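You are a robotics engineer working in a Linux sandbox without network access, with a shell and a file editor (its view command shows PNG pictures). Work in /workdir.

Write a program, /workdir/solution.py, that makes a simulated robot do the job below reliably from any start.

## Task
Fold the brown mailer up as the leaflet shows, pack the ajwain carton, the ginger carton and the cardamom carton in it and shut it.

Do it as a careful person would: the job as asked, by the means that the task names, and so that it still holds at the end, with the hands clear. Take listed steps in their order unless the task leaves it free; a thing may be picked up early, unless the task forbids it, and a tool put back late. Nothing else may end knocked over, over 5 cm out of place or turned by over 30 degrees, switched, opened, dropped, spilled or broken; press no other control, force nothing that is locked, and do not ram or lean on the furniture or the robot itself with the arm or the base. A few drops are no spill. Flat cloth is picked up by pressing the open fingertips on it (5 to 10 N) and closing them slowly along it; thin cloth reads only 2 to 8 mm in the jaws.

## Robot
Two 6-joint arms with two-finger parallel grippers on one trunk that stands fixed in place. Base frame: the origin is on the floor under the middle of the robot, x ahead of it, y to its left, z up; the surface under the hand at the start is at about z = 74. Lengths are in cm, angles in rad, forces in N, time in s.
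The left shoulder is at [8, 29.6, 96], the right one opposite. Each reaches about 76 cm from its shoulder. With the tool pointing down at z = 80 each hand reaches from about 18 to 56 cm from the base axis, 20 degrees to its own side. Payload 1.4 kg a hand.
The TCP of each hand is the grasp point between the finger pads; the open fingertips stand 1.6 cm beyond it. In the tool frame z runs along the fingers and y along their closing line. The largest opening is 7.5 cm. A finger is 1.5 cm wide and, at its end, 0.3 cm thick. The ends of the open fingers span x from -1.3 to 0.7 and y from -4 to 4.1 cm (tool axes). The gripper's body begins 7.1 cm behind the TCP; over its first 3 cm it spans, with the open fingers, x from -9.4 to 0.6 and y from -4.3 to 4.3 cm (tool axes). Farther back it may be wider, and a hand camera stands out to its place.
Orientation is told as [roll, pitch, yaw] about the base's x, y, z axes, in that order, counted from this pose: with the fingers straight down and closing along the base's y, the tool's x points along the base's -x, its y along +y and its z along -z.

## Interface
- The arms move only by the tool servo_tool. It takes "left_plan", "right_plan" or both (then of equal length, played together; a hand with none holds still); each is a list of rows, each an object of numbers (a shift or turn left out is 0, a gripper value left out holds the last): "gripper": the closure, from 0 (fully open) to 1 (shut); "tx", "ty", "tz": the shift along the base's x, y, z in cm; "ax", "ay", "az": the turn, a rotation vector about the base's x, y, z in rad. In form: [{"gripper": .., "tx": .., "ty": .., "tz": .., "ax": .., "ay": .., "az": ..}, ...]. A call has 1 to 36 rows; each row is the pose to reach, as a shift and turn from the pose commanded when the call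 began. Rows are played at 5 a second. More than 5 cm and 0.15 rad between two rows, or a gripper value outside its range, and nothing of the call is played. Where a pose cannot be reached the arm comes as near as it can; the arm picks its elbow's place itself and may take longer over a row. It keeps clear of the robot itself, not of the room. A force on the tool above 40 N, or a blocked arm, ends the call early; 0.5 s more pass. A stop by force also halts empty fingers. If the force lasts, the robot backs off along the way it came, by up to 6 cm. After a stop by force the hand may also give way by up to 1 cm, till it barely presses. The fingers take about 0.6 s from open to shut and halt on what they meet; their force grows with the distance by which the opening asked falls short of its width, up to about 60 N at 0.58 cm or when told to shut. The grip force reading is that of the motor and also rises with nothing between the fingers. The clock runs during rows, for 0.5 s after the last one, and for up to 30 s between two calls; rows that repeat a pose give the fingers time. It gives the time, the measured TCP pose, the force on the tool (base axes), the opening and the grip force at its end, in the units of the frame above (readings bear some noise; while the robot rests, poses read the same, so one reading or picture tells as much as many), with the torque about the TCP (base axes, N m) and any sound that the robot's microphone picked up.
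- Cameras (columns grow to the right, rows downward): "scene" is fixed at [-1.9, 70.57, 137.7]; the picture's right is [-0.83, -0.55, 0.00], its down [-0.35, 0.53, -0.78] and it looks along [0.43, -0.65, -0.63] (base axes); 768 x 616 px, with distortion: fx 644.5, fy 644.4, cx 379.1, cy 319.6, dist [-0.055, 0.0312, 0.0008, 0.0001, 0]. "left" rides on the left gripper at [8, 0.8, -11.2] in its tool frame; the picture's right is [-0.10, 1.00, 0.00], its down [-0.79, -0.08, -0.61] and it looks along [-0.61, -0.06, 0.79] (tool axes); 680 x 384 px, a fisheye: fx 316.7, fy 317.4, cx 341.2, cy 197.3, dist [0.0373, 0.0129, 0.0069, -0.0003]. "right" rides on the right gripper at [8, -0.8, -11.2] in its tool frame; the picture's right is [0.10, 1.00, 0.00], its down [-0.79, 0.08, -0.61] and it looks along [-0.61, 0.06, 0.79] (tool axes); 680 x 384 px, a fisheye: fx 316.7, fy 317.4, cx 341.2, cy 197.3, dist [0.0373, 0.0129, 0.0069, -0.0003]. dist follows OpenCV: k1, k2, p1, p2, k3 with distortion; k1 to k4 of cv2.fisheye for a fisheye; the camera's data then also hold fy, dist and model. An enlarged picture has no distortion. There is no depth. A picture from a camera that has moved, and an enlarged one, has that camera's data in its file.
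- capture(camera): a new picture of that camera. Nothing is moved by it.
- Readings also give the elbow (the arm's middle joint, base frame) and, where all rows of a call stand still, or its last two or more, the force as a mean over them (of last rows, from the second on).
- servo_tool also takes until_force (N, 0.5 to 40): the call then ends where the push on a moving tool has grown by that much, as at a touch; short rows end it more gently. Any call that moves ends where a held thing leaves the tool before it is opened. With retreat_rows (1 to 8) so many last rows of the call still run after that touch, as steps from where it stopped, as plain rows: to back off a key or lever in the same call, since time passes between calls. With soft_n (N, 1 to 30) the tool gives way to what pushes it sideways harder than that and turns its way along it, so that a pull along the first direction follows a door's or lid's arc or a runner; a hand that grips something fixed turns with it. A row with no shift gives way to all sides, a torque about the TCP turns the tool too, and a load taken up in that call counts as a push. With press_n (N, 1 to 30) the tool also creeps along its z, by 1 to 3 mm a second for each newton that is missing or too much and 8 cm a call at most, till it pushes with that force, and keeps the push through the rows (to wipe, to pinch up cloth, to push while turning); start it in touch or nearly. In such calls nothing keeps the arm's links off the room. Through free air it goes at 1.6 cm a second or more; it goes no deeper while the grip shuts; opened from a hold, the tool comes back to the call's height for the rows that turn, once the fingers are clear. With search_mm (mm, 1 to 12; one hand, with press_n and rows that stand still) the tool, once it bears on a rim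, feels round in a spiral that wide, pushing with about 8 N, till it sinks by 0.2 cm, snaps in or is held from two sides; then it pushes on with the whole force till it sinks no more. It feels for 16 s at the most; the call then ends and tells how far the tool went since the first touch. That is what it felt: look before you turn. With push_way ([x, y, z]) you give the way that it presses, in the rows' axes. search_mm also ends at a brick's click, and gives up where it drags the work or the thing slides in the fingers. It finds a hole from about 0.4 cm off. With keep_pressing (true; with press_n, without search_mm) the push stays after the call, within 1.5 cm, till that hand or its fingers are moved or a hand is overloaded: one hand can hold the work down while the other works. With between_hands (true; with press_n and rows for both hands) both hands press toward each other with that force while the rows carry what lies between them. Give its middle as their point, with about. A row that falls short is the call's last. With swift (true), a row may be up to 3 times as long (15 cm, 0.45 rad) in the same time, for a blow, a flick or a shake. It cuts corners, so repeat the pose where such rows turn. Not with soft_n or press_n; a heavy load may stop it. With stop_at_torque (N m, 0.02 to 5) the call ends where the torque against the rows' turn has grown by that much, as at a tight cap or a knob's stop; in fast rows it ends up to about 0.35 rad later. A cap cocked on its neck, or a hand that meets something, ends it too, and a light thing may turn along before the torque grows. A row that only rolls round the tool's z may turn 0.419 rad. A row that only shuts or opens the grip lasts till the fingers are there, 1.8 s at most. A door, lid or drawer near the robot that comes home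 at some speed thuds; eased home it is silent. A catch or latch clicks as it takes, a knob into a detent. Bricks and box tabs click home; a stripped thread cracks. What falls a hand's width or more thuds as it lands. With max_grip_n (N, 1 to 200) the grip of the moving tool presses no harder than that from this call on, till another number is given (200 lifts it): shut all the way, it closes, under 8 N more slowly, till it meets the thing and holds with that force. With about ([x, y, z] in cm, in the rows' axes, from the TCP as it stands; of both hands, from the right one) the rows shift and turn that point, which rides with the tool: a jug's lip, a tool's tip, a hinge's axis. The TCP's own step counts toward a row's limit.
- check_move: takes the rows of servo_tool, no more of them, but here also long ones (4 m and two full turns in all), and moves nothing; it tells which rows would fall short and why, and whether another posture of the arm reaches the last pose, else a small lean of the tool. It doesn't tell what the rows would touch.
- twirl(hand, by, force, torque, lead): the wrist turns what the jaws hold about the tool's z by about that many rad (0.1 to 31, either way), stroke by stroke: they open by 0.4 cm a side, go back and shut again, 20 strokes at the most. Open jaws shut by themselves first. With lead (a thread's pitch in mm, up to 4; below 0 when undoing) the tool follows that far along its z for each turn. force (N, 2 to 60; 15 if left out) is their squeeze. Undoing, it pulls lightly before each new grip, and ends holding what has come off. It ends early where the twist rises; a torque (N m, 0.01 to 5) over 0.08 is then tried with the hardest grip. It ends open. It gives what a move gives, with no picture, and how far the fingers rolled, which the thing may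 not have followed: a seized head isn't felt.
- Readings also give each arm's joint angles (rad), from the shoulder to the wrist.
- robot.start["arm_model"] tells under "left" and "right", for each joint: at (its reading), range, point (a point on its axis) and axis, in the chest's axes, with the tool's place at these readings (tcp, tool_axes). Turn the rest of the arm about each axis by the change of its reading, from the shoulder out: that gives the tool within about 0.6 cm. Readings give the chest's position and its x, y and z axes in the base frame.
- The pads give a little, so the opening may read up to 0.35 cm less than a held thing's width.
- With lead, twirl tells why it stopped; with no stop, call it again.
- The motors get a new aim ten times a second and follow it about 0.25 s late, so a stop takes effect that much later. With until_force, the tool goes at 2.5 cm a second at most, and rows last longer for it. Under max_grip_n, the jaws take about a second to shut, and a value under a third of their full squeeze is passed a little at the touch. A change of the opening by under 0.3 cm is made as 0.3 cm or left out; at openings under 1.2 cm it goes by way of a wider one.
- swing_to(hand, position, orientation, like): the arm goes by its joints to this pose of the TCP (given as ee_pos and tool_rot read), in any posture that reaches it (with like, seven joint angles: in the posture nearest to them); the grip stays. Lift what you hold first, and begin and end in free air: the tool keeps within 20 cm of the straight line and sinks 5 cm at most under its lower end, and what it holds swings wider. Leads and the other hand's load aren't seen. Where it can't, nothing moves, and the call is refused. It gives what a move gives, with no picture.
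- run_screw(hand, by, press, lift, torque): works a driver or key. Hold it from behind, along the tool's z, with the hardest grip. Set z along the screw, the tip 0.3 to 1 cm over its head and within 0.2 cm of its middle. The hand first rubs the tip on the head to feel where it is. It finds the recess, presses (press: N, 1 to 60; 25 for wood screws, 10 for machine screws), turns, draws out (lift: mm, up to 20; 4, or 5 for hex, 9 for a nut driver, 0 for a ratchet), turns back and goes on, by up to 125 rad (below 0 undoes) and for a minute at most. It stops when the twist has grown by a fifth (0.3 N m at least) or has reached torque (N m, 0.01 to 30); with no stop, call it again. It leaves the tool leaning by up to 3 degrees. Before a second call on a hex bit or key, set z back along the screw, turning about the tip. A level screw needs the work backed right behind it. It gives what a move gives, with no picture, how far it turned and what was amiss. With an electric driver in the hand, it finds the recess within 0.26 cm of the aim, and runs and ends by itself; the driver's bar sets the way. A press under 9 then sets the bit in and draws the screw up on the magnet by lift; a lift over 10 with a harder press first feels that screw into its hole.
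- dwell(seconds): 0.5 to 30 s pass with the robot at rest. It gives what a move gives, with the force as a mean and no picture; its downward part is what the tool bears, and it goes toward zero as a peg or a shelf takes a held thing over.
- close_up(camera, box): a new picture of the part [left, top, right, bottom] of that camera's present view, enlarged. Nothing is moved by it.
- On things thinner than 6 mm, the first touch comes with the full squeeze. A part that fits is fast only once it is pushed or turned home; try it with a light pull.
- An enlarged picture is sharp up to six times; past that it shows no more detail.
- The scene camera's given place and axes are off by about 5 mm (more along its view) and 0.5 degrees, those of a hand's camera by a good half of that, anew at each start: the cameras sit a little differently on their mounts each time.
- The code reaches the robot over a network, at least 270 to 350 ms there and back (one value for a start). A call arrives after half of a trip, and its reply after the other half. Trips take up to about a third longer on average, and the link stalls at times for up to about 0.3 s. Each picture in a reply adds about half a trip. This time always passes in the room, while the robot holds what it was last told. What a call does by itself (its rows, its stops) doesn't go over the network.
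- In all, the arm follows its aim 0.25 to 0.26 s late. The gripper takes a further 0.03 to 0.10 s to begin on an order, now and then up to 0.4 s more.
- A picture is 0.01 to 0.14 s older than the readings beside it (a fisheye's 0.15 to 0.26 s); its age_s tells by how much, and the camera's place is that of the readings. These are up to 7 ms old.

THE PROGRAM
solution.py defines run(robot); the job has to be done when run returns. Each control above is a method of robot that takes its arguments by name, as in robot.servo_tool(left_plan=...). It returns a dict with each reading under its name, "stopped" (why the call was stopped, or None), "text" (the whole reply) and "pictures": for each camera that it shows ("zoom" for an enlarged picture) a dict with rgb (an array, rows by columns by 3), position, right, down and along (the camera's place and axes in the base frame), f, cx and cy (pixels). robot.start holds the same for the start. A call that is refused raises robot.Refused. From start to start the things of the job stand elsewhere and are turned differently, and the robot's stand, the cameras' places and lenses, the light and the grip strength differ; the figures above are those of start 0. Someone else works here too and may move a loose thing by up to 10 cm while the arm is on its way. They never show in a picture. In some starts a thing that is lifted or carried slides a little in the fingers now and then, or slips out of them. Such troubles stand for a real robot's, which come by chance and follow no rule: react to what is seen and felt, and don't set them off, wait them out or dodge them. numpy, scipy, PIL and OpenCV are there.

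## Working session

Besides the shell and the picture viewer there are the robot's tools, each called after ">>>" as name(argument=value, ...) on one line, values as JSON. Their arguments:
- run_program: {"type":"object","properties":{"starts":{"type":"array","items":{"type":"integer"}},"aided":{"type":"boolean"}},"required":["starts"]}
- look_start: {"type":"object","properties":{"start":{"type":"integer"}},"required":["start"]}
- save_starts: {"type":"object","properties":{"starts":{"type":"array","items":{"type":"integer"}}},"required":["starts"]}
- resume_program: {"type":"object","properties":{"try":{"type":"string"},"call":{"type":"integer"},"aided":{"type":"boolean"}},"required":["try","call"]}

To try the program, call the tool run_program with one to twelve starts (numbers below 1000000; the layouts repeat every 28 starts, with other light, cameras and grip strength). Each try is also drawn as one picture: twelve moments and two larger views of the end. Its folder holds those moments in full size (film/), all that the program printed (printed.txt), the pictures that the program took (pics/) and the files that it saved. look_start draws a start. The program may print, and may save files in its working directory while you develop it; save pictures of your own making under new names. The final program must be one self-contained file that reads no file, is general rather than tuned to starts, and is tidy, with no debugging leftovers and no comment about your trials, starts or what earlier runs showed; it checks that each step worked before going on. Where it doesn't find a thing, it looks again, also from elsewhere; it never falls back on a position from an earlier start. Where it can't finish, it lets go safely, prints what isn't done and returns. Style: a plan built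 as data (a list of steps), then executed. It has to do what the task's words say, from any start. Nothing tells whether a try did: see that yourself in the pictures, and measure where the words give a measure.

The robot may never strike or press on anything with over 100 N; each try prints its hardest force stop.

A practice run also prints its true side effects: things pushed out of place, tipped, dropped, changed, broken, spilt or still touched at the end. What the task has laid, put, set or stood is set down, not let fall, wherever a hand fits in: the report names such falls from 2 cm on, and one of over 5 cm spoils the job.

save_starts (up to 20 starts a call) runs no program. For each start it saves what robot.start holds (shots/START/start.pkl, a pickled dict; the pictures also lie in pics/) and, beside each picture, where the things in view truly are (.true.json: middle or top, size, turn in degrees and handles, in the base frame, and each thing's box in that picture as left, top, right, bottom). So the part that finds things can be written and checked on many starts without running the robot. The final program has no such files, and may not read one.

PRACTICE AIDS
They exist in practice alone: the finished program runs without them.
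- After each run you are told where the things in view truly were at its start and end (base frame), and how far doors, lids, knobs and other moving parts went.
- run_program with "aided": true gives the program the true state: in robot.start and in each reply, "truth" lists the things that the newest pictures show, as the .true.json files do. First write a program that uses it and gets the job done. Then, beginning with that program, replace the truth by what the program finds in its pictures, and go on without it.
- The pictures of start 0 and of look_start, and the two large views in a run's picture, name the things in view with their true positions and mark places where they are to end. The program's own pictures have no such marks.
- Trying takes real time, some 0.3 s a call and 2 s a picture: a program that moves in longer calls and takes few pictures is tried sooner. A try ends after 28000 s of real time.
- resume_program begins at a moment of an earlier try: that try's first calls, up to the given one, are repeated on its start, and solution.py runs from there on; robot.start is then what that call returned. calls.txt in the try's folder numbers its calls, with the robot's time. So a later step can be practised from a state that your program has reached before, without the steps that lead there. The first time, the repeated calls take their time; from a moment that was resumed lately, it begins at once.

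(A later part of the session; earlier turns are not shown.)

View /workdir/tmp/a.png

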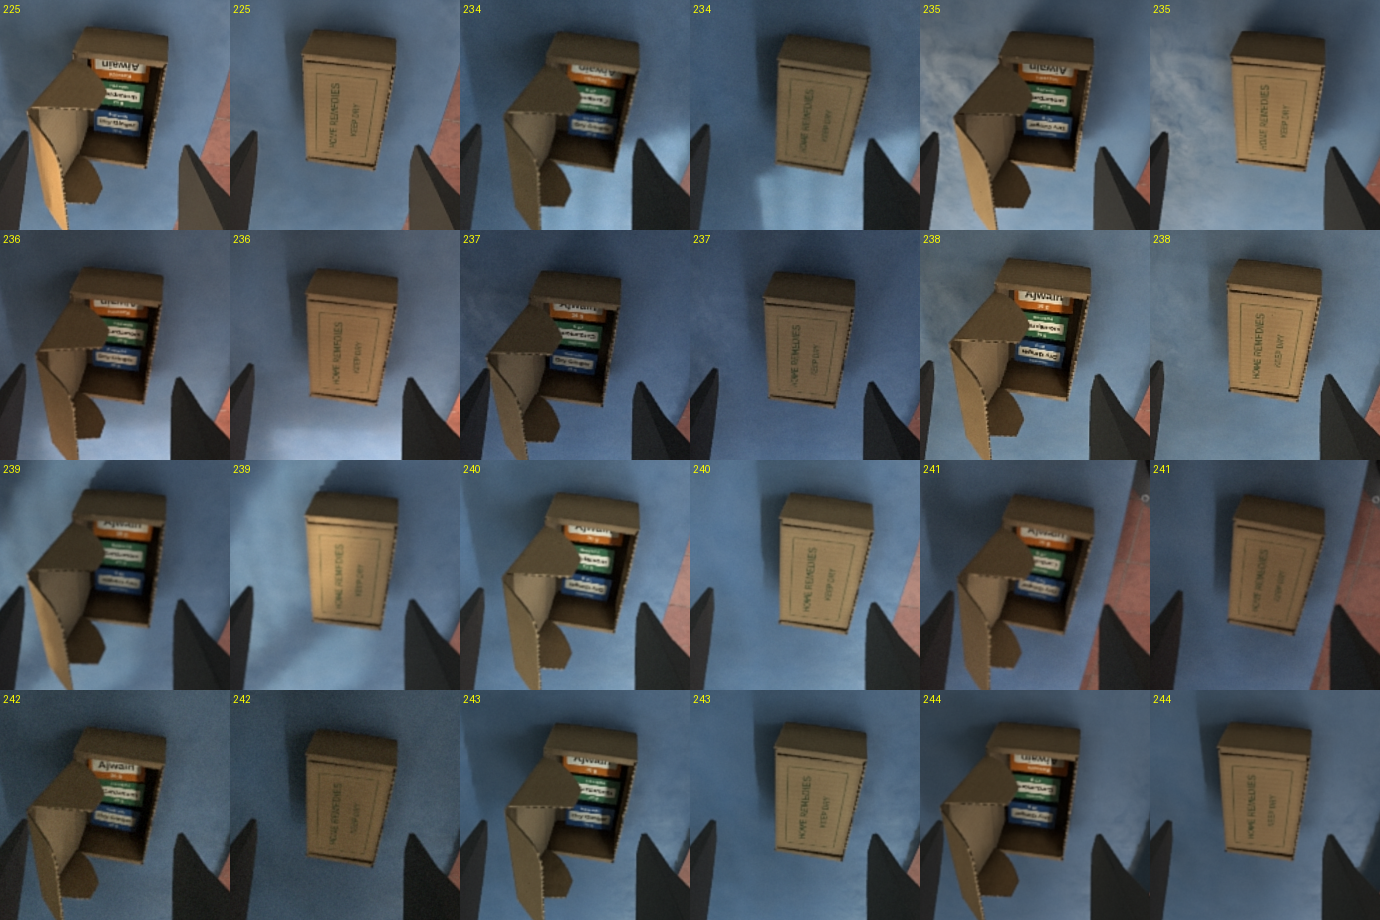

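View /workdir/runs/127_start242/film.png

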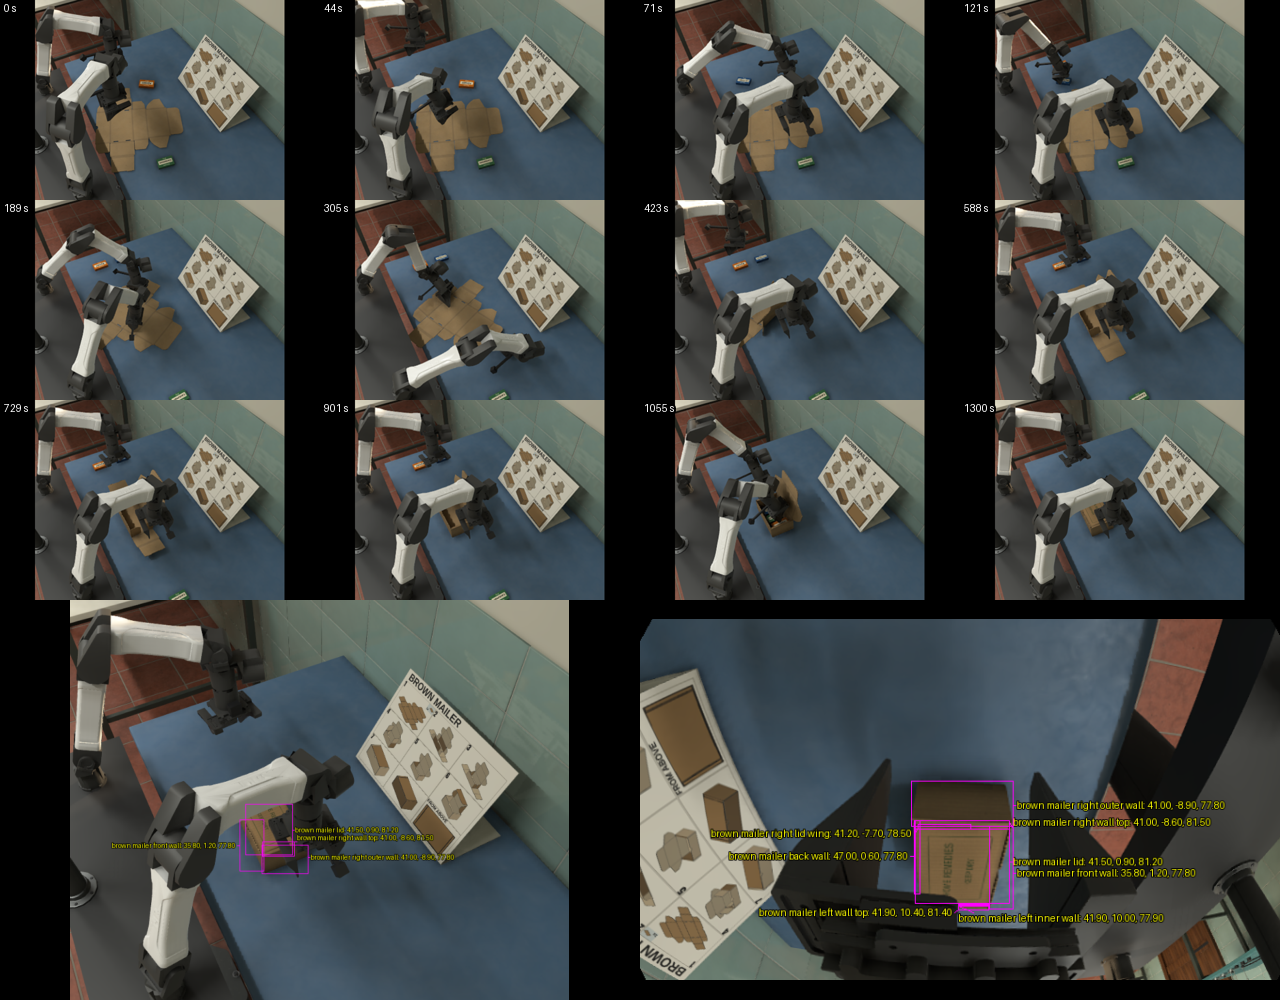

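```bash
cd /workdir; cmp solution.py tmp/final_e.py && echo same; sed -n 1,16p solution.py; echo ...; tail -32 solution.py; grep -n -i "truth\|open(\|pickle\|debug\|start [0-9]\|trial\|TODO\|print(" solution.py; awk 'length>140' solution.py | wc -l
```

```text
same
"""Folds the mailer, packs the three cartons in it and shuts it.

A model of the mailer's panels is fitted to the hand cameras' pictures. It gives the mailer's pose and the angle of each
crease, and on the flat blank it also calibrates the arms. PLAN, at the end, lists the steps; each is checked by a new look.
"""
import copy
import re
from typing import Callable, NamedTuple

import cv2
import numpy as np
from scipy.optimize import least_squares
from scipy.spatial.transform import Rotation as Rot

# ---- Small geometry (cm, N; angles in degrees where a name ends in d or the plan gives them) ----
HANDS = ('left', 'right')
...
    *[at_home(f'fold the {hand} lid wing', Folder.fold_wing, (hand, name), {**OPEN, f'{hand} wing': TURNED_IN}) for hand, name in ENDS],
    at_home('fold the tuck flap', Folder.fold_tuck, ('right',), {**OPEN, 'tuck': (53, 35, 125)}),
    at_home('shut the lid', Folder.close_lid, ('right',), SHUT),
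]


def carry_out(job, step, tries=4):
    """Does a step and looks at what came of it; if it did not work, backs off, looks, and tries again."""
    creases = step.creases or {}
    for attempt in range(tries):
        try:
            if attempt and step.move is not Folder.survey: job.look({name: job.box[name] for name in creases})
            if step.before: step.before(job)
            step.move(job, *step.arguments)
            if step.creases is not None: job.look({name: limits[0] for name, limits in creases.items()})
            off = [name for name, (_, least, most) in creases.items() if not least < job.box[name] < most]
            if not off: return
            raise Trouble(f'the {off[0]} stands at {job.box[off[0]]:.0f} degrees')
        except Trouble as why:
            job.withdraw()
            if attempt == tries - 1: raise


def run(robot):
    job = Folder(robot)
    for i, step in enumerate(PLAN):
        try:
            carry_out(job, step)
        except Trouble as why:
            print(f'Stopped, because {why}. Not done:', '; '.join(left.words for left in PLAN[i:]))
            return
    print('The mailer is folded, packed and shut.')
284:                print(f'The {h} hand stays as it stopped: {why}')
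764:                print(f'The {hand} hand did not get clear: {why}')
1616:            print(f'Stopped, because {why}. Not done:', '; '.join(left.words for left in PLAN[i:]))
1618:    print('The mailer is folded, packed and shut.')
2
```

>>> run_program(starts=[245,246,247,248,249,250,251,252,254,256,258,259])

```text
start 245: the program ran to its end; ended at 1234 s after 558 calls; force stops 1, the hardest at 40 N; side effects: none; picture: runs/128_start245/film.png
truly, at the start (base frame, cm): brown mailer middle [44.2, -9.6, 74.1], turned -24.0 degrees; ajwain carton middle [23.2, 13.3, 74.8], turned 24.0 degrees; brown mailer inside top [44.4, -9.2, 74.3], turned -24.0 degrees; ginger carton middle [25.4, 33.5, 74.8], turned -61.0 degrees; cardamom carton middle [22.5, -41.4, 74.8], turned -121.0 degrees; brown mailer left inner wall middle [24.7, -0.8, 74.1], turned to 0.0 degrees (shut 90.0, open 0.0); brown mailer left wall top middle [28.2, -2.4, 74.1], turned to 0.0 degrees (shut 90.0, open 0.0); brown mailer left back ear middle [37.0, 3.7, 74.1], turned to 0.0 degrees (shut 90.0, open 0.0); brown mailer left outer wall middle [31.9, -4.0, 74.1], turned to -0.0 degrees (shut 90.0, open 0.0); brown mailer left front ear middle [29.5, -13.0, 74.1], turned to -0.0 degrees (shut 90.0, open 0.0); brown mailer left lid wing middle [41.3, 11.9, 74.1], turned to 0.0 degrees (shut 90.0, open 0.0); brown mailer front wall middle [40.4, -18.0, 74.1], turned to 0.0 degrees (shut 90.0, open 0.0); brown mailer back wall middle [48.0, -1.1, 74.1], turned to -0.0 degrees (shut 90.0, open 0.0); brown mailer lid middle [51.7, 7.3, 74.1], turned to -0.0 degrees (shut 90.0, open 0.0); brown mailer right front ear middle [51.4, -22.8, 74.1], turned to -0.0 degrees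 (shut 90.0, open 0.0); brown mailer tuck flap middle [55.3, 15.3, 74.1], turned to -0.0 degrees (shut 90.0, open 0.0)
truly, at the end (base frame, cm): brown mailer right wall top middle [38.0, -11.0, 81.4], turned to 91.0 degrees (shut 90.0, open 0.0); brown mailer left wall top middle [39.2, 8.0, 81.5], turned to 90.1 degrees (shut 90.0, open 0.0); brown mailer right outer wall middle [38.0, -11.3, 77.8], turned to 89.6 degrees (shut 90.0, open 0.0); brown mailer right lid wing middle [38.3, -10.2, 78.5], turned to 90.1 degrees (shut 90.0, open 0.0); brown mailer right inner wall middle [38.1, -10.6, 77.8], turned to 88.5 degrees (shut 90.0, open 0.0); brown mailer left outer wall middle [39.3, 8.3, 77.8], turned to 89.6 degrees (shut 90.0, open 0.0); brown mailer left lid wing middle [39.4, 7.1, 78.5], turned to 90.5 degrees (shut 90.0, open 0.0); brown mailer left inner wall middle [39.2, 7.6, 77.9], turned to 89.4 degrees (shut 90.0, open 0.0); brown mailer lid middle [38.7, -1.5, 81.2], turned to 91.5 degrees (shut 90.0, open 0.0); brown mailer back wall middle [44.2, -1.9, 77.8], turned to 90.9 degrees (shut 90.0, open 0.0); brown mailer front wall middle [33.0, -1.2, 77.8], turned to 89.4 degrees (shut 90.0, open 0.0); leaflet middle [78.6, -15.0, 87.3], turned -94.0 degrees
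truly, parts that move: brown mailer left inner wall turns from 90 (shut) to 0 (open) degrees: 0 at the start, 0 to 110.6 on the way, 89.4 at the end; brown mailer left wall top turns from 90 (shut) to 0 (open) degrees: 0 at the start, 0 to 99.5 on the way, 90.1 at the end; brown mailer left back ear turns from 90 (shut) to 0 (open) degrees: 0 at the start, -64.3 to 152.4 on the way, 89.5 at the end; brown mailer left outer wall turns from 90 (shut) to 0 (open) degrees: -0 at the start, -0 to 90.3 on the way, 89.6 at the end; brown mailer left front ear turns from 90 (shut) to 0 (open) degrees: -0 at the start, -46.9 to 155.6 on the way, 89.5 at the end; brown mailer left lid wing turns from 90 (shut) to 0 (open) degrees: 0 at the start, -3.8 to 156.9 on the way, 90.5 at the end; brown mailer front wall turns from 90 (shut) to 0 (open) degrees: 0 at the start, 0 to 151.9 on the way, 89.4 at the end; brown mailer back wall turns from 90 (shut) to 0 (open) degrees: -0 at the start, -0 to 157 on the way, 90.9 at the end
The mailer is folded, packed and shut.

start 246: the program ran to its end; ended at 1343 s after 604 calls; force stops 1, the hardest at 40 N; side effects: none; picture: runs/128_start246/film.png
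truly, at the start (base frame, cm): brown mailer middle [39.7, 2.4, 74.1], turned -138.0 degrees; ajwain carton middle [28.1, 27.5, 74.8], turned -50.0 degrees; brown mailer inside top [40.0, 2.1, 74.3], turned -138.0 degrees; ginger carton middle [45.0, 30.8, 74.8], turned 22.0 degrees; cardamom carton middle [62.0, -30.4, 74.8], turned 51.0 degrees; brown mailer right outer wall middle [29.7, -6.6, 74.1], turned to -0.0 degrees (shut 90.0, open 0.0); brown mailer right wall top middle [26.7, -9.2, 74.1], turned to 0.0 degrees (shut 90.0, open 0.0); brown mailer right back ear middle [36.9, -12.4, 74.1], turned to 0.0 degrees (shut 90.0, open 0.0); brown mailer left front ear middle [42.6, 17.2, 74.1], turned to -0.0 degrees (shut 90.0, open 0.0); brown mailer right inner wall middle [23.8, -11.9, 74.1], turned to 0.0 degrees (shut 90.0, open 0.0); brown mailer front wall middle [33.6, 9.3, 74.1], turned to 0.0 degrees (shut 90.0, open 0.0); brown mailer right front ear middle [24.7, 1.2, 74.1], turned to -0.0 degrees (shut 90.0, open 0.0); brown mailer right lid wing middle [43.5, -18.9, 74.1], turned to 0.0 degrees (shut 90.0, open 0.0); brown mailer back wall middle [45.9, -4.6, 74.1], turned to -0.0 degrees (shut 90.0, open 0.0); brown mailer left outer wall middle [49.8, 11.4, 74.1], turned to -0.0 degrees (shut 90.0, open 0.0); brown mailer left wall top middle [52.8, 14.0, 74.1], turned to 0.0 degrees (shut 90.0, open 0.0)
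truly, at the end (base frame, cm): brown mailer left wall top middle [39.9, 10.5, 81.4], turned to 93.4 degrees (shut 90.0, open 0.0); brown mailer right wall top middle [40.4, -8.6, 81.5], turned to 90.3 degrees (shut 90.0, open 0.0); brown mailer left outer wall middle [39.9, 10.8, 77.8], turned to 89.6 degrees (shut 90.0, open 0.0); brown mailer left lid wing middle [40.1, 9.6, 78.5], turned to 91.4 degrees (shut 90.0, open 0.0); brown mailer left inner wall middle [39.9, 10.1, 77.8], turned to 86.1 degrees (shut 90.0, open 0.0); brown mailer right outer wall middle [40.4, -8.9, 77.8], turned to 89.6 degrees (shut 90.0, open 0.0); brown mailer right lid wing middle [40.5, -7.7, 78.5], turned to 90.8 degrees (shut 90.0, open 0.0); brown mailer right inner wall middle [40.3, -8.2, 77.9], turned to 89.1 degrees (shut 90.0, open 0.0); brown mailer lid middle [40.2, 0.9, 81.2], turned to 91.5 degrees (shut 90.0, open 0.0); brown mailer back wall middle [45.7, 1.1, 77.8], turned to 90.9 degrees (shut 90.0, open 0.0); brown mailer tuck flap middle [34.8, 0.8, 77.7], turned to 88.1 degrees (shut 90.0, open 0.0); brown mailer front wall middle [34.4, 0.8, 77.8], turned to 89.4 degrees (shut 90.0, open 0.0)
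truly, parts that move: brown mailer right outer wall turns from 90 (shut) to 0 (open) degrees: -0 at the start, -0 to 90.4 on the way, 89.6 at the end; brown mailer right wall top turns from 90 (shut) to 0 (open) degrees: 0 at the start, 0 to 99.2 on the way, 90.3 at the end; brown mailer right back ear turns from 90 (shut) to 0 (open) degrees: 0 at the start, -70.2 to 156.5 on the way, 89.5 at the end; brown mailer left front ear turns from 90 (shut) to 0 (open) degrees: -0 at the start, -48.3 to 156 on the way, 89.5 at the end; brown mailer right inner wall turns from 90 (shut) to 0 (open) degrees: 0 at the start, 0 to 107.1 on the way, 89.1 at the end; brown mailer front wall turns from 90 (shut) to 0 (open) degrees: 0 at the start, 0 to 152.3 on the way, 89.4 at the end; brown mailer right front ear turns from 90 (shut) to 0 (open) degrees: -0 at the start, -48.3 to 158.6 on the way, 89.5 at the end; brown mailer right lid wing turns from 90 (shut) to 0 (open) degrees: 0 at the start, 0 to 152.2 on the way, 90.8 at the end
The mailer is folded, packed and shut.

start 247: the program ran to its end; ended at 1255 s after 566 calls; force stops 0; side effects: none; picture: runs/128_start247/film.png
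truly, at the start (base frame, cm): brown mailer middle [43.7, -6.1, 74.1], turned -81.0 degrees; ajwain carton middle [53.4, 18.2, 74.8], turned 136.0 degrees; brown mailer inside top [44.1, -6.0, 74.3], turned -81.0 degrees; ginger carton middle [44.7, 37.7, 74.8], turned 56.0 degrees; cardamom carton middle [42.5, -41.9, 74.8], turned -119.0 degrees; brown mailer right front ear middle [36.6, -19.4, 74.1], turned to -0.0 degrees (shut 90.0, open 0.0); brown mailer front wall middle [34.6, -7.6, 74.1], turned to 0.0 degrees (shut 90.0, open 0.0); brown mailer right outer wall middle [45.9, -19.4, 74.1], turned to -0.0 degrees (shut 90.0, open 0.0); brown mailer right wall top middle [46.5, -23.3, 74.1], turned to 0.0 degrees (shut 90.0, open 0.0); brown mailer right inner wall middle [47.2, -27.2, 74.1], turned to 0.0 degrees (shut 90.0, open 0.0); brown mailer left inner wall middle [40.3, 15.0, 74.1], turned to 0.0 degrees (shut 90.0, open 0.0); brown mailer left front ear middle [32.8, 4.3, 74.1], turned to -0.0 degrees (shut 90.0, open 0.0); brown mailer left wall top middle [40.9, 11.2, 74.1], turned to 0.0 degrees (shut 90.0, open 0.0); brown mailer left outer wall middle [41.6, 7.2, 74.1], turned to -0.0 degrees (shut 90.0, open 0.0); brown mailer right back ear middle [54.7, -16.5, 74.1], turned to 0.0 degrees (shut 90.0, open 0.0); brown mailer back wall middle [52.9, -4.6, 74.1], turned to -0.0 degrees (shut 90.0, open 0.0)
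truly, at the end (base frame, cm): brown mailer right wall top middle [40.3, -9.9, 81.4], turned to 90.9 degrees (shut 90.0, open 0.0); brown mailer left wall top middle [40.0, 9.2, 81.4], turned to 93.8 degrees (shut 90.0, open 0.0); brown mailer right outer wall middle [40.3, -10.2, 77.8], turned to 89.6 degrees (shut 90.0, open 0.0); brown mailer right lid wing middle [40.5, -9.0, 78.5], turned to 90.8 degrees (shut 90.0, open 0.0); brown mailer left outer wall middle [40.0, 9.5, 77.8], turned to 89.6 degrees (shut 90.0, open 0.0); brown mailer right inner wall middle [40.3, -9.5, 77.8], turned to 88.5 degrees (shut 90.0, open 0.0); brown mailer left lid wing middle [40.2, 8.2, 78.5], turned to 92.5 degrees (shut 90.0, open 0.0); brown mailer left inner wall middle [40.0, 8.8, 77.8], turned to 85.7 degrees (shut 90.0, open 0.0); brown mailer lid middle [40.2, -0.3, 81.2], turned to 91.5 degrees (shut 90.0, open 0.0); brown mailer back wall middle [45.7, -0.2, 77.8], turned to 90.9 degrees (shut 90.0, open 0.0); brown mailer tuck flap middle [34.8, -0.4, 77.7], turned to 88.1 degrees (shut 90.0, open 0.0); brown mailer front wall middle [34.5, -0.4, 77.8], turned to 89.4 degrees (shut 90.0, open 0.0)
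truly, parts that move: brown mailer right front ear turns from 90 (shut) to 0 (open) degrees: -0 at the start, -66.4 to 161 on the way, 89.6 at the end; brown mailer front wall turns from 90 (shut) to 0 (open) degrees: 0 at the start, 0 to 157.4 on the way, 89.4 at the end; brown mailer right outer wall turns from 90 (shut) to 0 (open) degrees: -0 at the start, -0 to 90.3 on the way, 89.6 at the end; brown mailer right wall top turns from 90 (shut) to 0 (open) degrees: 0 at the start, 0 to 99 on the way, 90.9 at the end; brown mailer right inner wall turns from 90 (shut) to 0 (open) degrees: 0 at the start, 0 to 110.9 on the way, 88.5 at the end; brown mailer left inner wall turns from 90 (shut) to 0 (open) degrees: 0 at the start, 0 to 110.1 on the way, 85.7 at the end; brown mailer left front ear turns from 90 (shut) to 0 (open) degrees: -0 at the start, -66.4 to 154.7 on the way, 89.5 at the end; brown mailer left wall top turns from 90 (shut) to 0 (open) degrees: 0 at the start, 0 to 99.4 on the way, 93.8 at the end
The mailer is folded, packed and shut.

start 248: the program ran to its end; ended at 1244 s after 551 calls; force stops 1, the hardest at 40 N; side effects: none; picture: runs/128_start248/film.png
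truly, at the start (base frame, cm): brown mailer middle [46.0, 8.2, 74.1], turned -48.0 degrees; ajwain carton middle [44.4, 49.8, 74.8], turned 76.0 degrees; brown mailer inside top [46.3, 8.4, 74.3], turned -48.0 degrees; ginger carton middle [54.8, 42.7, 74.8], turned -143.0 degrees; cardamom carton middle [48.0, -16.8, 74.8], turned 147.0 degrees; brown mailer right front ear middle [47.3, -6.9, 74.1], turned to -0.0 degrees (shut 90.0, open 0.0); brown mailer left inner wall middle [31.6, 24.0, 74.1], turned to 0.0 degrees (shut 90.0, open 0.0)
truly, at the end (base frame, cm): brown mailer left wall top middle [40.7, 9.6, 81.5], turned to 90.0 degrees (shut 90.0, open 0.0); brown mailer right wall top middle [40.7, -9.5, 81.5], turned to 90.0 degrees (shut 90.0, open 0.0); brown mailer left outer wall middle [40.7, 9.9, 77.8], turned to 89.6 degrees (shut 90.0, open 0.0); brown mailer right outer wall middle [40.7, -9.8, 77.8], turned to 89.6 degrees (shut 90.0, open 0.0); brown mailer left lid wing middle [40.9, 8.7, 78.5], turned to 91.1 degrees (shut 90.0, open 0.0); brown mailer right lid wing middle [40.9, -8.6, 78.5], turned to 91.1 degrees (shut 90.0, open 0.0); brown mailer left inner wall middle [40.7, 9.2, 77.9], turned to 89.4 degrees (shut 90.0, open 0.0); brown mailer right inner wall middle [40.7, -9.1, 77.9], turned to 89.5 degrees (shut 90.0, open 0.0); brown mailer lid middle [40.8, 0.1, 81.2], turned to 91.5 degrees (shut 90.0, open 0.0); brown mailer back wall middle [46.3, 0.1, 77.8], turned to 90.9 degrees (shut 90.0, open 0.0); brown mailer front wall middle [35.0, 0.0, 77.8], turned to 89.4 degrees (shut 90.0, open 0.0)
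truly, parts that move: brown mailer right front ear turns from 90 (shut) to 0 (open) degrees: -0 at the start, -41.9 to 158.5 on the way, 89.5 at the end; brown mailer left inner wall turns from 90 (shut) to 0 (open) degrees: 0 at the start, 0 to 105.5 on the way, 89.4 at the end; brown mailer left wall top turns from 90 (shut) to 0 (open) degrees: 0 at the start, 0 to 99.4 on the way, 90 at the end; brown mailer left back ear turns from 90 (shut) to 0 (open) degrees: 0 at the start, -66.9 to 151.7 on the way, 89.5 at the end; brown mailer left outer wall turns from 90 (shut) to 0 (open) degrees: -0 at the start, -0 to 90.3 on the way, 89.6 at the end; brown mailer left lid wing turns from 90 (shut) to 0 (open) degrees: 0 at the start, -5.7 to 154.1 on the way, 91.1 at the end; brown mailer left front ear turns from 90 (shut) to 0 (open) degrees: -0 at the start, -41.9 to 153.2 on the way, 89.5 at the end; brown mailer back wall turns from 90 (shut) to 0 (open) degrees: -0 at the start, -0 to 157.8 on the way, 90.9 at the end
The mailer is folded, packed and shut.

start 249: the program ran to its end; ended at 1234 s after 566 calls; force stops 0; side effects: none; picture: runs/128_start249/film.png
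truly, at the start (base frame, cm): brown mailer middle [41.3, 16.7, 74.1], turned -145.0 degrees; ajwain carton middle [27.0, 41.6, 74.8], turned 64.0 degrees; brown mailer inside top [41.5, 16.4, 74.3], turned -145.0 degrees; ginger carton middle [46.3, 41.7, 74.8], turned -140.0 degrees; cardamom carton middle [30.6, -21.5, 74.8], turned -80.0 degrees; brown mailer right inner wall middle [23.8, 4.3, 74.1], turned to 0.0 degrees (shut 90.0, open 0.0); brown mailer right wall top middle [27.0, 6.6, 74.1], turned to 0.0 degrees (shut 90.0, open 0.0); brown mailer right outer wall middle [30.3, 8.9, 74.1], turned to -0.0 degrees (shut 90.0, open 0.0); brown mailer right back ear middle [36.8, 2.3, 74.1], turned to 0.0 degrees (shut 90.0, open 0.0); brown mailer right lid wing middle [42.6, -4.9, 74.1], turned to 0.0 degrees (shut 90.0, open 0.0); brown mailer right front ear middle [26.2, 17.2, 74.1], turned to -0.0 degrees (shut 90.0, open 0.0); brown mailer front wall middle [35.9, 24.3, 74.1], turned to 0.0 degrees (shut 90.0, open 0.0); brown mailer back wall middle [46.7, 9.1, 74.1], turned to -0.0 degrees (shut 90.0, open 0.0); brown mailer lid middle [52.0, 1.7, 74.1], turned to -0.0 degrees (shut 90.0, open 0.0); brown mailer left front ear middle [45.8, 31.1, 74.1], turned to -0.0 degrees (shut 90.0, open 0.0); brown mailer tuck flap middle [57.0, -5.5, 74.1], turned to -0.0 degrees (shut 90.0, open 0.0)
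truly, at the end (base frame, cm): brown mailer left wall top middle [42.4, 9.8, 81.4], turned to 93.4 degrees (shut 90.0, open 0.0); brown mailer right wall top middle [42.0, -9.3, 81.5], turned to 90.1 degrees (shut 90.0, open 0.0); brown mailer left outer wall middle [42.4, 10.1, 77.8], turned to 89.6 degrees (shut 90.0, open 0.0); brown mailer left lid wing middle [42.6, 8.8, 78.5], turned to 92.0 degrees (shut 90.0, open 0.0); brown mailer left inner wall middle [42.4, 9.4, 77.8], turned to 86.0 degrees (shut 90.0, open 0.0); brown mailer right outer wall middle [42.0, -9.6, 77.8], turned to 89.6 degrees (shut 90.0, open 0.0); brown mailer right lid wing middle [42.2, -8.5, 78.5], turned to 90.1 degrees (shut 90.0, open 0.0); brown mailer right inner wall middle [42.0, -8.9, 77.9], turned to 89.4 degrees (shut 90.0, open 0.0); brown mailer lid middle [42.2, 0.2, 81.2], turned to 91.4 degrees (shut 90.0, open 0.0); brown mailer front wall middle [36.5, 0.3, 77.8], turned to 89.4 degrees (shut 90.0, open 0.0); brown mailer back wall middle [47.8, 0.1, 77.8], turned to 91.0 degrees (shut 90.0, open 0.0); leaflet middle [81.2, 8.6, 87.3], turned -83.0 degrees
truly, parts that move: brown mailer right inner wall turns from 90 (shut) to 0 (open) degrees: 0 at the start, 0 to 106.8 on the way, 89.4 at the end; brown mailer right wall top turns from 90 (shut) to 0 (open) degrees: 0 at the start, 0 to 99 on the way, 90.1 at the end; brown mailer right outer wall turns from 90 (shut) to 0 (open) degrees: -0 at the start, -0 to 90.4 on the way, 89.6 at the end; brown mailer right back ear turns from 90 (shut) to 0 (open) degrees: 0 at the start, -64.7 to 157.9 on the way, 89.5 at the end; brown mailer right lid wing turns from 90 (shut) to 0 (open) degrees: 0 at the start, 0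 to 151.2 on the way, 90.1 at the end; brown mailer right front ear turns from 90 (shut) to 0 (open) degrees: -0 at the start, -58.6 to 157.3 on the way, 89.5 at the end; brown mailer front wall turns from 90 (shut) to 0 (open) degrees: 0 at the start, 0 to 155.2 on the way, 89.4 at the end; brown mailer back wall turns from 90 (shut) to 0 (open) degrees: -0 at the start, -0 to 157.2 on the way, 91 at the end
The mailer is folded, packed and shut.

start 250: the program ran to its end; ended at 1331 s after 588 calls; force stops 0; side effects: none; picture: runs/128_start250/film.png
truly, at the start (base frame, cm): brown mailer middle [44.1, 14.1, 74.1], turned 97.0 degrees; ajwain carton middle [31.3, 44.7, 74.8], turned -176.0 degrees; brown mailer inside top [43.7, 14.0, 74.3], turned 97.0 degrees; ginger carton middle [50.0, 44.2, 74.8], turned 136.0 degrees; cardamom carton middle [45.5, -28.2, 74.8], turned -74.0 degrees; brown mailer right inner wall middle [41.4, 35.3, 74.1], turned to 0.0 degrees (shut 90.0, open 0.0); brown mailer right wall top middle [41.9, 31.4, 74.1], turned to 0.0 degrees (shut 90.0, open 0.0); brown mailer right outer wall middle [42.4, 27.5, 74.1], turned to -0.0 degrees (shut 90.0, open 0.0); brown mailer right back ear middle [33.5, 24.8, 74.1], turned to -0.0 degrees (shut 90.0, open 0.0); brown mailer left lid wing middle [27.3, 0.4, 74.1], turned to 0.0 degrees (shut 90.0, open 0.0); brown mailer left back ear middle [36.6, 1.0, 74.1], turned to 0.0 degrees (shut 90.0, open 0.0); brown mailer right lid wing middle [24.4, 23.1, 74.1], turned to 0.0 degrees (shut 90.0, open 0.0); brown mailer right front ear middle [51.7, 27.2, 74.1], turned to -0.0 degrees (shut 90.0, open 0.0); brown mailer lid middle [25.8, 11.7, 74.1],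 turned to -0.0 degrees (shut 90.0, open 0.0); brown mailer back wall middle [34.9, 12.9, 74.1], turned to -0.0 degrees (shut 90.0, open 0.0); brown mailer tuck flap middle [17.1, 10.6, 74.1], turned to -0.0 degrees (shut 90.0, open 0.0)
truly, at the end (base frame, cm): brown mailer left wall top middle [40.1, 9.6, 81.4], turned to 91.8 degrees (shut 90.0, open 0.0); brown mailer right wall top middle [40.4, -9.5, 81.4], turned to 90.6 degrees (shut 90.0, open 0.0); brown mailer right outer wall middle [40.4, -9.8, 77.8], turned to 89.6 degrees (shut 90.0, open 0.0); brown mailer left outer wall middle [40.1, 9.9, 77.8], turned to 89.6 degrees (shut 90.0, open 0.0); brown mailer left lid wing middle [40.3, 8.7, 78.5], turned to 90.4 degrees (shut 90.0, open 0.0); brown mailer right lid wing middle [40.6, -8.6, 78.5], turned to 90.4 degrees (shut 90.0, open 0.0); brown mailer right inner wall middle [40.4, -9.1, 77.9], turned to 88.9 degrees (shut 90.0, open 0.0); brown mailer left inner wall middle [40.1, 9.2, 77.8], turned to 87.7 degrees (shut 90.0, open 0.0); brown mailer lid middle [40.3, 0.1, 81.2], turned to 91.5 degrees (shut 90.0, open 0.0); brown mailer back wall middle [45.9, 0.2, 77.8], turned to 90.9 degrees (shut 90.0, open 0.0); brown mailer front wall middle [34.6, 0.0, 77.8], turned to 89.4 degrees (shut 90.0, open 0.0)
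truly, parts that move: brown mailer right inner wall turns from 90 (shut) to 0 (open) degrees: 0 at the start, 0 to 111.1 on the way, 88.9 at the end; brown mailer right wall top turns from 90 (shut) to 0 (open) degrees: 0 at the start, 0 to 99.2 on the way, 90.6 at the end; brown mailer right outer wall turns from 90 (shut) to 0 (open) degrees: -0 at the start, -0 to 90.3 on the way, 89.6 at the end; brown mailer right back ear turns from 90 (shut) to 0 (open) degrees: -0 at the start, -67.7 to 156 on the way, 89.5 at the end; brown mailer left lid wing turns from 90 (shut) to 0 (open) degrees: 0 at the start, -5.6 to 152.4 on the way, 90.4 at the end; brown mailer left back ear turns from 90 (shut) to 0 (open) degrees: 0 at the start, -67.7 to 152.5 on the way, 89.5 at the end; brown mailer right lid wing turns from 90 (shut) to 0 (open) degrees: 0 at the start, 0 to 156.6 on the way, 90.4 at the end; brown mailer right front ear turns from 90 (shut) to 0 (open) degrees: -0 at the start, -39.6 to 159.3 on the way, 89.5 at the end
The mailer is folded, packed and shut.

start 251: the program ran to its end; ended at 1338 s after 602 calls; force stops 1, the hardest at 40 N; side effects: none; picture: runs/128_start251/film.png
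truly, at the start (base frame, cm): brown mailer middle [41.3, -10.1, 74.1], turned -107.0 degrees; ajwain carton middle [37.7, 19.1, 74.8], turned -127.0 degrees; brown mailer inside top [41.7, -10.2, 74.3], turned -107.0 degrees; ginger carton middle [43.3, 34.1, 74.8], turned 73.0 degrees; cardamom carton middle [43.7, -39.5, 74.8], turned 81.0 degrees; brown mailer right front ear middle [29.1, -19.0, 74.1], turned to -0.0 degrees (shut 90.0, open 0.0); brown mailer front wall middle [32.4, -7.4, 74.1], turned to -0.0 degrees (shut 90.0, open 0.0); brown mailer right outer wall middle [37.5, -23.0, 74.1], turned to -0.0 degrees (shut 90.0, open 0.0); brown mailer right wall top middle [36.3, -26.9, 74.1], turned to 0.0 degrees (shut 90.0, open 0.0); brown mailer right inner wall middle [35.2, -30.6, 74.1], turned to 0.0 degrees (shut 90.0, open 0.0); brown mailer left front ear middle [36.0, 4.0, 74.1], turned to -0.0 degrees (shut 90.0, open 0.0); brown mailer right back ear middle [46.7, -24.2, 74.1], turned to 0.0 degrees (shut 90.0, open 0.0); brown mailer back wall middle [50.2, -12.7, 74.1], turned to -0.0 degrees (shut 90.0, open 0.0); brown mailer left outer wall middle [45.2, 2.8, 74.1], turned to -0.0 degrees (shut 90.0, open 0.0); brown mailer left wall top middle [46.3, 6.7, 74.1], turned to 0.0 degrees (shut 90.0, open 0.0); brown mailer left back ear middle [53.5, -1.2, 74.1], turned to 0.0 degrees (shut 90.0, open 0.0)
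truly, at the end (base frame, cm): brown mailer right wall top middle [39.8, -10.1, 81.4], turned to 91.0 degrees (shut 90.0, open 0.0); brown mailer left wall top middle [40.7, 8.9, 81.4], turned to 90.6 degrees (shut 90.0, open 0.0); brown mailer right outer wall middle [39.8, -10.4, 77.8], turned to 89.6 degrees (shut 90.0, open 0.0); brown mailer right lid wing middle [40.1, -9.2, 78.5], turned to 92.2 degrees (shut 90.0, open 0.0); brown mailer right inner wall middle [39.8, -9.7, 77.8], turned to 88.5 degrees (shut 90.0, open 0.0); brown mailer left outer wall middle [40.7, 9.3, 77.8], turned to 89.6 degrees (shut 90.0, open 0.0); brown mailer left lid wing middle [40.9, 8.1, 78.5], turned to 90.7 degrees (shut 90.0, open 0.0); brown mailer left inner wall middle [40.7, 8.5, 77.8], turned to 88.8 degrees (shut 90.0, open 0.0); brown mailer lid middle [40.3, -0.6, 81.2], turned to 91.5 degrees (shut 90.0, open 0.0); brown mailer back wall middle [45.8, -0.8, 77.8], turned to 90.9 degrees (shut 90.0, open 0.0); brown mailer front wall middle [34.6, -0.3, 77.8], turned to 89.4 degrees (shut 90.0, open 0.0)
truly, parts that move: brown mailer right front ear turns from 90 (shut) to 0 (open) degrees: -0 at the start, -45.8 to 158.2 on the way, 89.5 at the end; brown mailer front wall turns from 90 (shut) to 0 (open) degrees: -0 at the start, -0 to 151.6 on the way, 89.4 at the end; brown mailer right outer wall turns from 90 (shut) to 0 (open) degrees: -0 at the start, -0 to 90.4 on the way, 89.6 at the end; brown mailer right wall top turns from 90 (shut) to 0 (open) degrees: 0 at the start, 0 to 99.4 on the way, 91 at the end; brown mailer right inner wall turns from 90 (shut) to 0 (open) degrees: 0 at the start, 0 to 111 on the way, 88.5 at the end; brown mailer left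 front ear turns from 90 (shut) to 0 (open) degrees: -0 at the start, -45.8 to 156.9 on the way, 89.5 at the end; brown mailer right back ear turns from 90 (shut) to 0 (open) degrees: 0 at the start, -70.6 to 157.2 on the way, 89.5 at the end; brown mailer back wall turns from 90 (shut) to 0 (open) degrees: -0 at the start, -0 to 158.9 on the way, 90.9 at the end
The mailer is folded, packed and shut.

start 252: the program ran to its end; ended at 1338 s after 592 calls; force stops 0; side effects: none; picture: runs/128_start252/film.png
truly, at the start (base frame, cm): brown mailer middle [43.7, 1.6, 74.1], turned -68.0 degrees; ajwain carton middle [25.9, 29.6, 74.8], turned 24.0 degrees; brown mailer inside top [44.1, 1.7, 74.3], turned -68.0 degrees; ginger carton middle [31.0, 40.2, 74.8], turned -130.0 degrees; cardamom carton middle [35.0, -31.8, 74.8], turned 28.0 degrees; brown mailer left inner wall middle [35.6, 21.4, 74.1], turned to 0.0 degrees (shut 90.0, open 0.0); brown mailer left wall top middle [37.1, 17.8, 74.1], turned to 0.0 degrees (shut 90.0, open 0.0); brown mailer left outer wall middle [38.6, 14.1, 74.1], turned to -0.0 degrees (shut 90.0, open 0.0); brown mailer left front ear middle [30.7, 9.2, 74.1], turned to -0.0 degrees (shut 90.0, open 0.0); brown mailer left back ear middle [47.6, 16.2, 74.1], turned to 0.0 degrees (shut 90.0, open 0.0); brown mailer left lid wing middle [56.4, 19.1, 74.1], turned to 0.0 degrees (shut 90.0, open 0.0); brown mailer front wall middle [35.2, -1.9, 74.1], turned to 0.0 degrees (shut 90.0, open 0.0); brown mailer back wall middle [52.4, 5.1, 74.1], turned to -0.0 degrees (shut 90.0, open 0.0); brown mailer right inner wall middle [51.9, -18.2, 74.1], turned to 0.0 degrees (shut 90.0, open 0.0); brown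 mailer right front ear middle [39.8, -13.0, 74.1], turned to -0.0 degrees (shut 90.0, open 0.0); brown mailer right wall top middle [50.4, -14.6, 74.1], turned to 0.0 degrees (shut 90.0, open 0.0)
truly, at the end (base frame, cm): brown mailer right wall top middle [40.9, -9.9, 81.4], turned to 90.7 degrees (shut 90.0, open 0.0); brown mailer left wall top middle [41.2, 9.2, 81.4], turned to 93.7 degrees (shut 90.0, open 0.0); brown mailer right outer wall middle [40.9, -10.2, 77.8], turned to 89.6 degrees (shut 90.0, open 0.0); brown mailer right lid wing middle [41.1, -9.1, 78.5], turned to 89.8 degrees (shut 90.0, open 0.0); brown mailer right inner wall middle [40.9, -9.5, 77.8], turned to 88.8 degrees (shut 90.0, open 0.0); brown mailer left outer wall middle [41.2, 9.5, 77.8], turned to 89.6 degrees (shut 90.0, open 0.0); brown mailer left lid wing middle [41.4, 8.3, 78.5], turned to 90.5 degrees (shut 90.0, open 0.0); brown mailer left inner wall middle [41.2, 8.8, 77.8], turned to 85.7 degrees (shut 90.0, open 0.0); brown mailer lid middle [41.1, -0.3, 81.2], turned to 91.5 degrees (shut 90.0, open 0.0); brown mailer back wall middle [46.7, -0.4, 77.8], turned to 90.9 degrees (shut 90.0, open 0.0); brown mailer front wall middle [35.4, -0.2, 77.8], turned to 89.4 degrees (shut 90.0, open 0.0); leaflet middle [83.4, 11.1, 87.3], turned -83.0 degrees
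truly, parts that move: brown mailer left inner wall turns from 90 (shut) to 0 (open) degrees: 0 at the start, 0 to 110 on the way, 85.7 at the end; brown mailer left wall top turns from 90 (shut) to 0 (open) degrees: 0 at the start, 0 to 99.4 on the way, 93.7 at the end; brown mailer left outer wall turns from 90 (shut) to 0 (open) degrees: -0 at the start, -0 to 90.3 on the way, 89.6 at the end; brown mailer left front ear turns from 90 (shut) to 0 (open) degrees: -0 at the start, -66.1 to 156.3 on the way, 89.5 at the end; brown mailer left back ear turns from 90 (shut) to 0 (open) degrees: 0 at the start, -66.9 to 153.4 on the way, 89.5 at the end; brown mailer left lid wing turns from 90 (shut) to 0 (open) degrees: 0 at the start, -5.9 to 153 on the way, 90.5 at the end; brown mailer front wall turns from 90 (shut) to 0 (open) degrees: 0 at the start, 0 to 157.6 on the way, 89.4 at the end; brown mailer back wall turns from 90 (shut) to 0 (open) degrees: -0 at the start, -0 to 157.8 on the way, 90.9 at the end
The mailer is folded, packed and shut.

start 254: the program ran to its end; ended at 1305 s after 636 calls; force stops 1, the hardest at 40 N; side effects: none; picture: runs/128_start254/film.png
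truly, at the start (base frame, cm): brown mailer middle [45.2, 12.0, 74.1], turned -80.0 degrees; ajwain carton middle [50.9, 43.2, 74.8], turned -30.0 degrees; brown mailer inside top [45.6, 12.1, 74.3], turned -80.0 degrees; ginger carton middle [64.2, 38.0, 74.8], turned 135.0 degrees; cardamom carton middle [55.7, -37.6, 74.8], turned -46.0 degrees; brown mailer right front ear middle [38.4, -1.4, 74.1], turned to -0.0 degrees (shut 90.0, open 0.0); brown mailer front wall middle [36.1, 10.4, 74.1], turned to -0.0 degrees (shut 90.0, open 0.0); brown mailer right outer wall middle [47.7, -1.3, 74.1], turned to -0.0 degrees (shut 90.0, open 0.0); brown mailer right wall top middle [48.4, -5.2, 74.1], turned to 0.0 degrees (shut 90.0, open 0.0); brown mailer right inner wall middle [49.1, -9.0, 74.1], turned to 0.0 degrees (shut 90.0, open 0.0); brown mailer left front ear middle [34.1, 22.2, 74.1], turned to -0.0 degrees (shut 90.0, open 0.0); brown mailer right back ear middle [56.4, 1.9, 74.1], turned to 0.0 degrees (shut 90.0, open 0.0); brown mailer left inner wall middle [41.4, 33.1, 74.1], turned to 0.0 degrees (shut 90.0, open 0.0); brown mailer left outer wall middle [42.8, 25.3, 74.1], turned to -0.0 degrees (shut 90.0, open 0.0); brown mailer back wall middle [54.4, 13.7, 74.1], turned to -0.0 degrees (shut 90.0, open 0.0); brown mailer left wall top middle [42.1, 29.2, 74.1], turned to 0.0 degrees (shut 90.0, open 0.0)
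truly, at the end (base frame, cm): brown mailer middle [44.1, -0.2, 74.1], turned -89.0 degrees; ajwain carton middle [44.3, -5.9, 75.1], turned 5.0 degrees; brown mailer inside top [44.5, -0.2, 74.3], turned -89.0 degrees; ginger carton middle [44.4, 5.3, 75.1], turned 178.0 degrees; cardamom carton middle [44.1, -0.3, 75.1], turned 1.0 degrees; brown mailer left lid wing middle [50.5, 11.3, 86.8], turned to 0.1 degrees (shut 90.0, open 0.0); brown mailer right lid wing middle [50.7, -11.6, 86.8], turned to 0.9 degrees (shut 90.0, open 0.0); brown mailer left wall top middle [44.0, 9.3, 81.4], turned to 91.1 degrees (shut 90.0, open 0.0); brown mailer right wall top middle [44.2, -9.7, 81.5], turned to 90.0 degrees (shut 90.0, open 0.0); brown mailer left outer wall middle [43.9, 9.6, 77.8], turned to 89.6 degrees (shut 90.0, open 0.0); brown mailer left back ear middle [47.1, 9.3, 77.7], turned to 89.5 degrees (shut 90.0, open 0.0); brown mailer left inner wall middle [44.0, 8.9, 77.8], turned to 88.3 degrees (shut 90.0, open 0.0); brown mailer right outer wall middle [44.2, -10.1, 77.8], turned to 89.6 degrees (shut 90.0, open 0.0); brown mailer left front ear middle [40.8, 9.3, 77.7], turned to 89.5 degrees (shut 90.0, open 0.0); brown mailer right inner wall middle [44.2, -9.4, 77.9], turned to 89.4 degrees (shut 90.0, open 0.0); brown mailer right front ear middle [41.0, -9.8, 77.7], turned to 89.5 degrees (shut 90.0, open 0.0)
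truly, parts that move: brown mailer right front ear turns from 90 (shut) to 0 (open) degrees: -0 at the start, -53.3 to 159.1 on the way, 89.5 at the end; brown mailer front wall turns from 90 (shut) to 0 (open) degrees: -0 at the start, -0 to 153.7 on the way, 89.7 at the end; brown mailer right outer wall turns from 90 (shut) to 0 (open) degrees: -0 at the start, -0 to 90.3 on the way, 89.6 at the end; brown mailer right wall top turns from 90 (shut) to 0 (open) degrees: 0 at the start, 0 to 99.3 on the way, 90 at the end; brown mailer right inner wall turns from 90 (shut) to 0 (open) degrees: 0 at the start, 0 to 106.2 on the way, 89.4 at the end; brown mailer left front ear turns from 90 (shut) to 0 (open) degrees: -0 at the start, -53.3 to 152.4 on the way, 89.5 at the end; brown mailer right back ear turns from 90 (shut) to 0 (open) degrees: 0 at the start, -27.9 to 155.6 on the way, 89.5 at the end; brown mailer left inner wall turns from 90 (shut) to 0 (open) degrees: 0 at the start, 0 to 109.8 on the way, 88.3 at the end
Stopped, because the ajwain carton lies in the way of the lid. Not done: keep the ajwain carton off the right wall; keep the ginger carton off the left wall; fold the left lid wing; fold the right lid wing; fold the tuck flap; shut the lid

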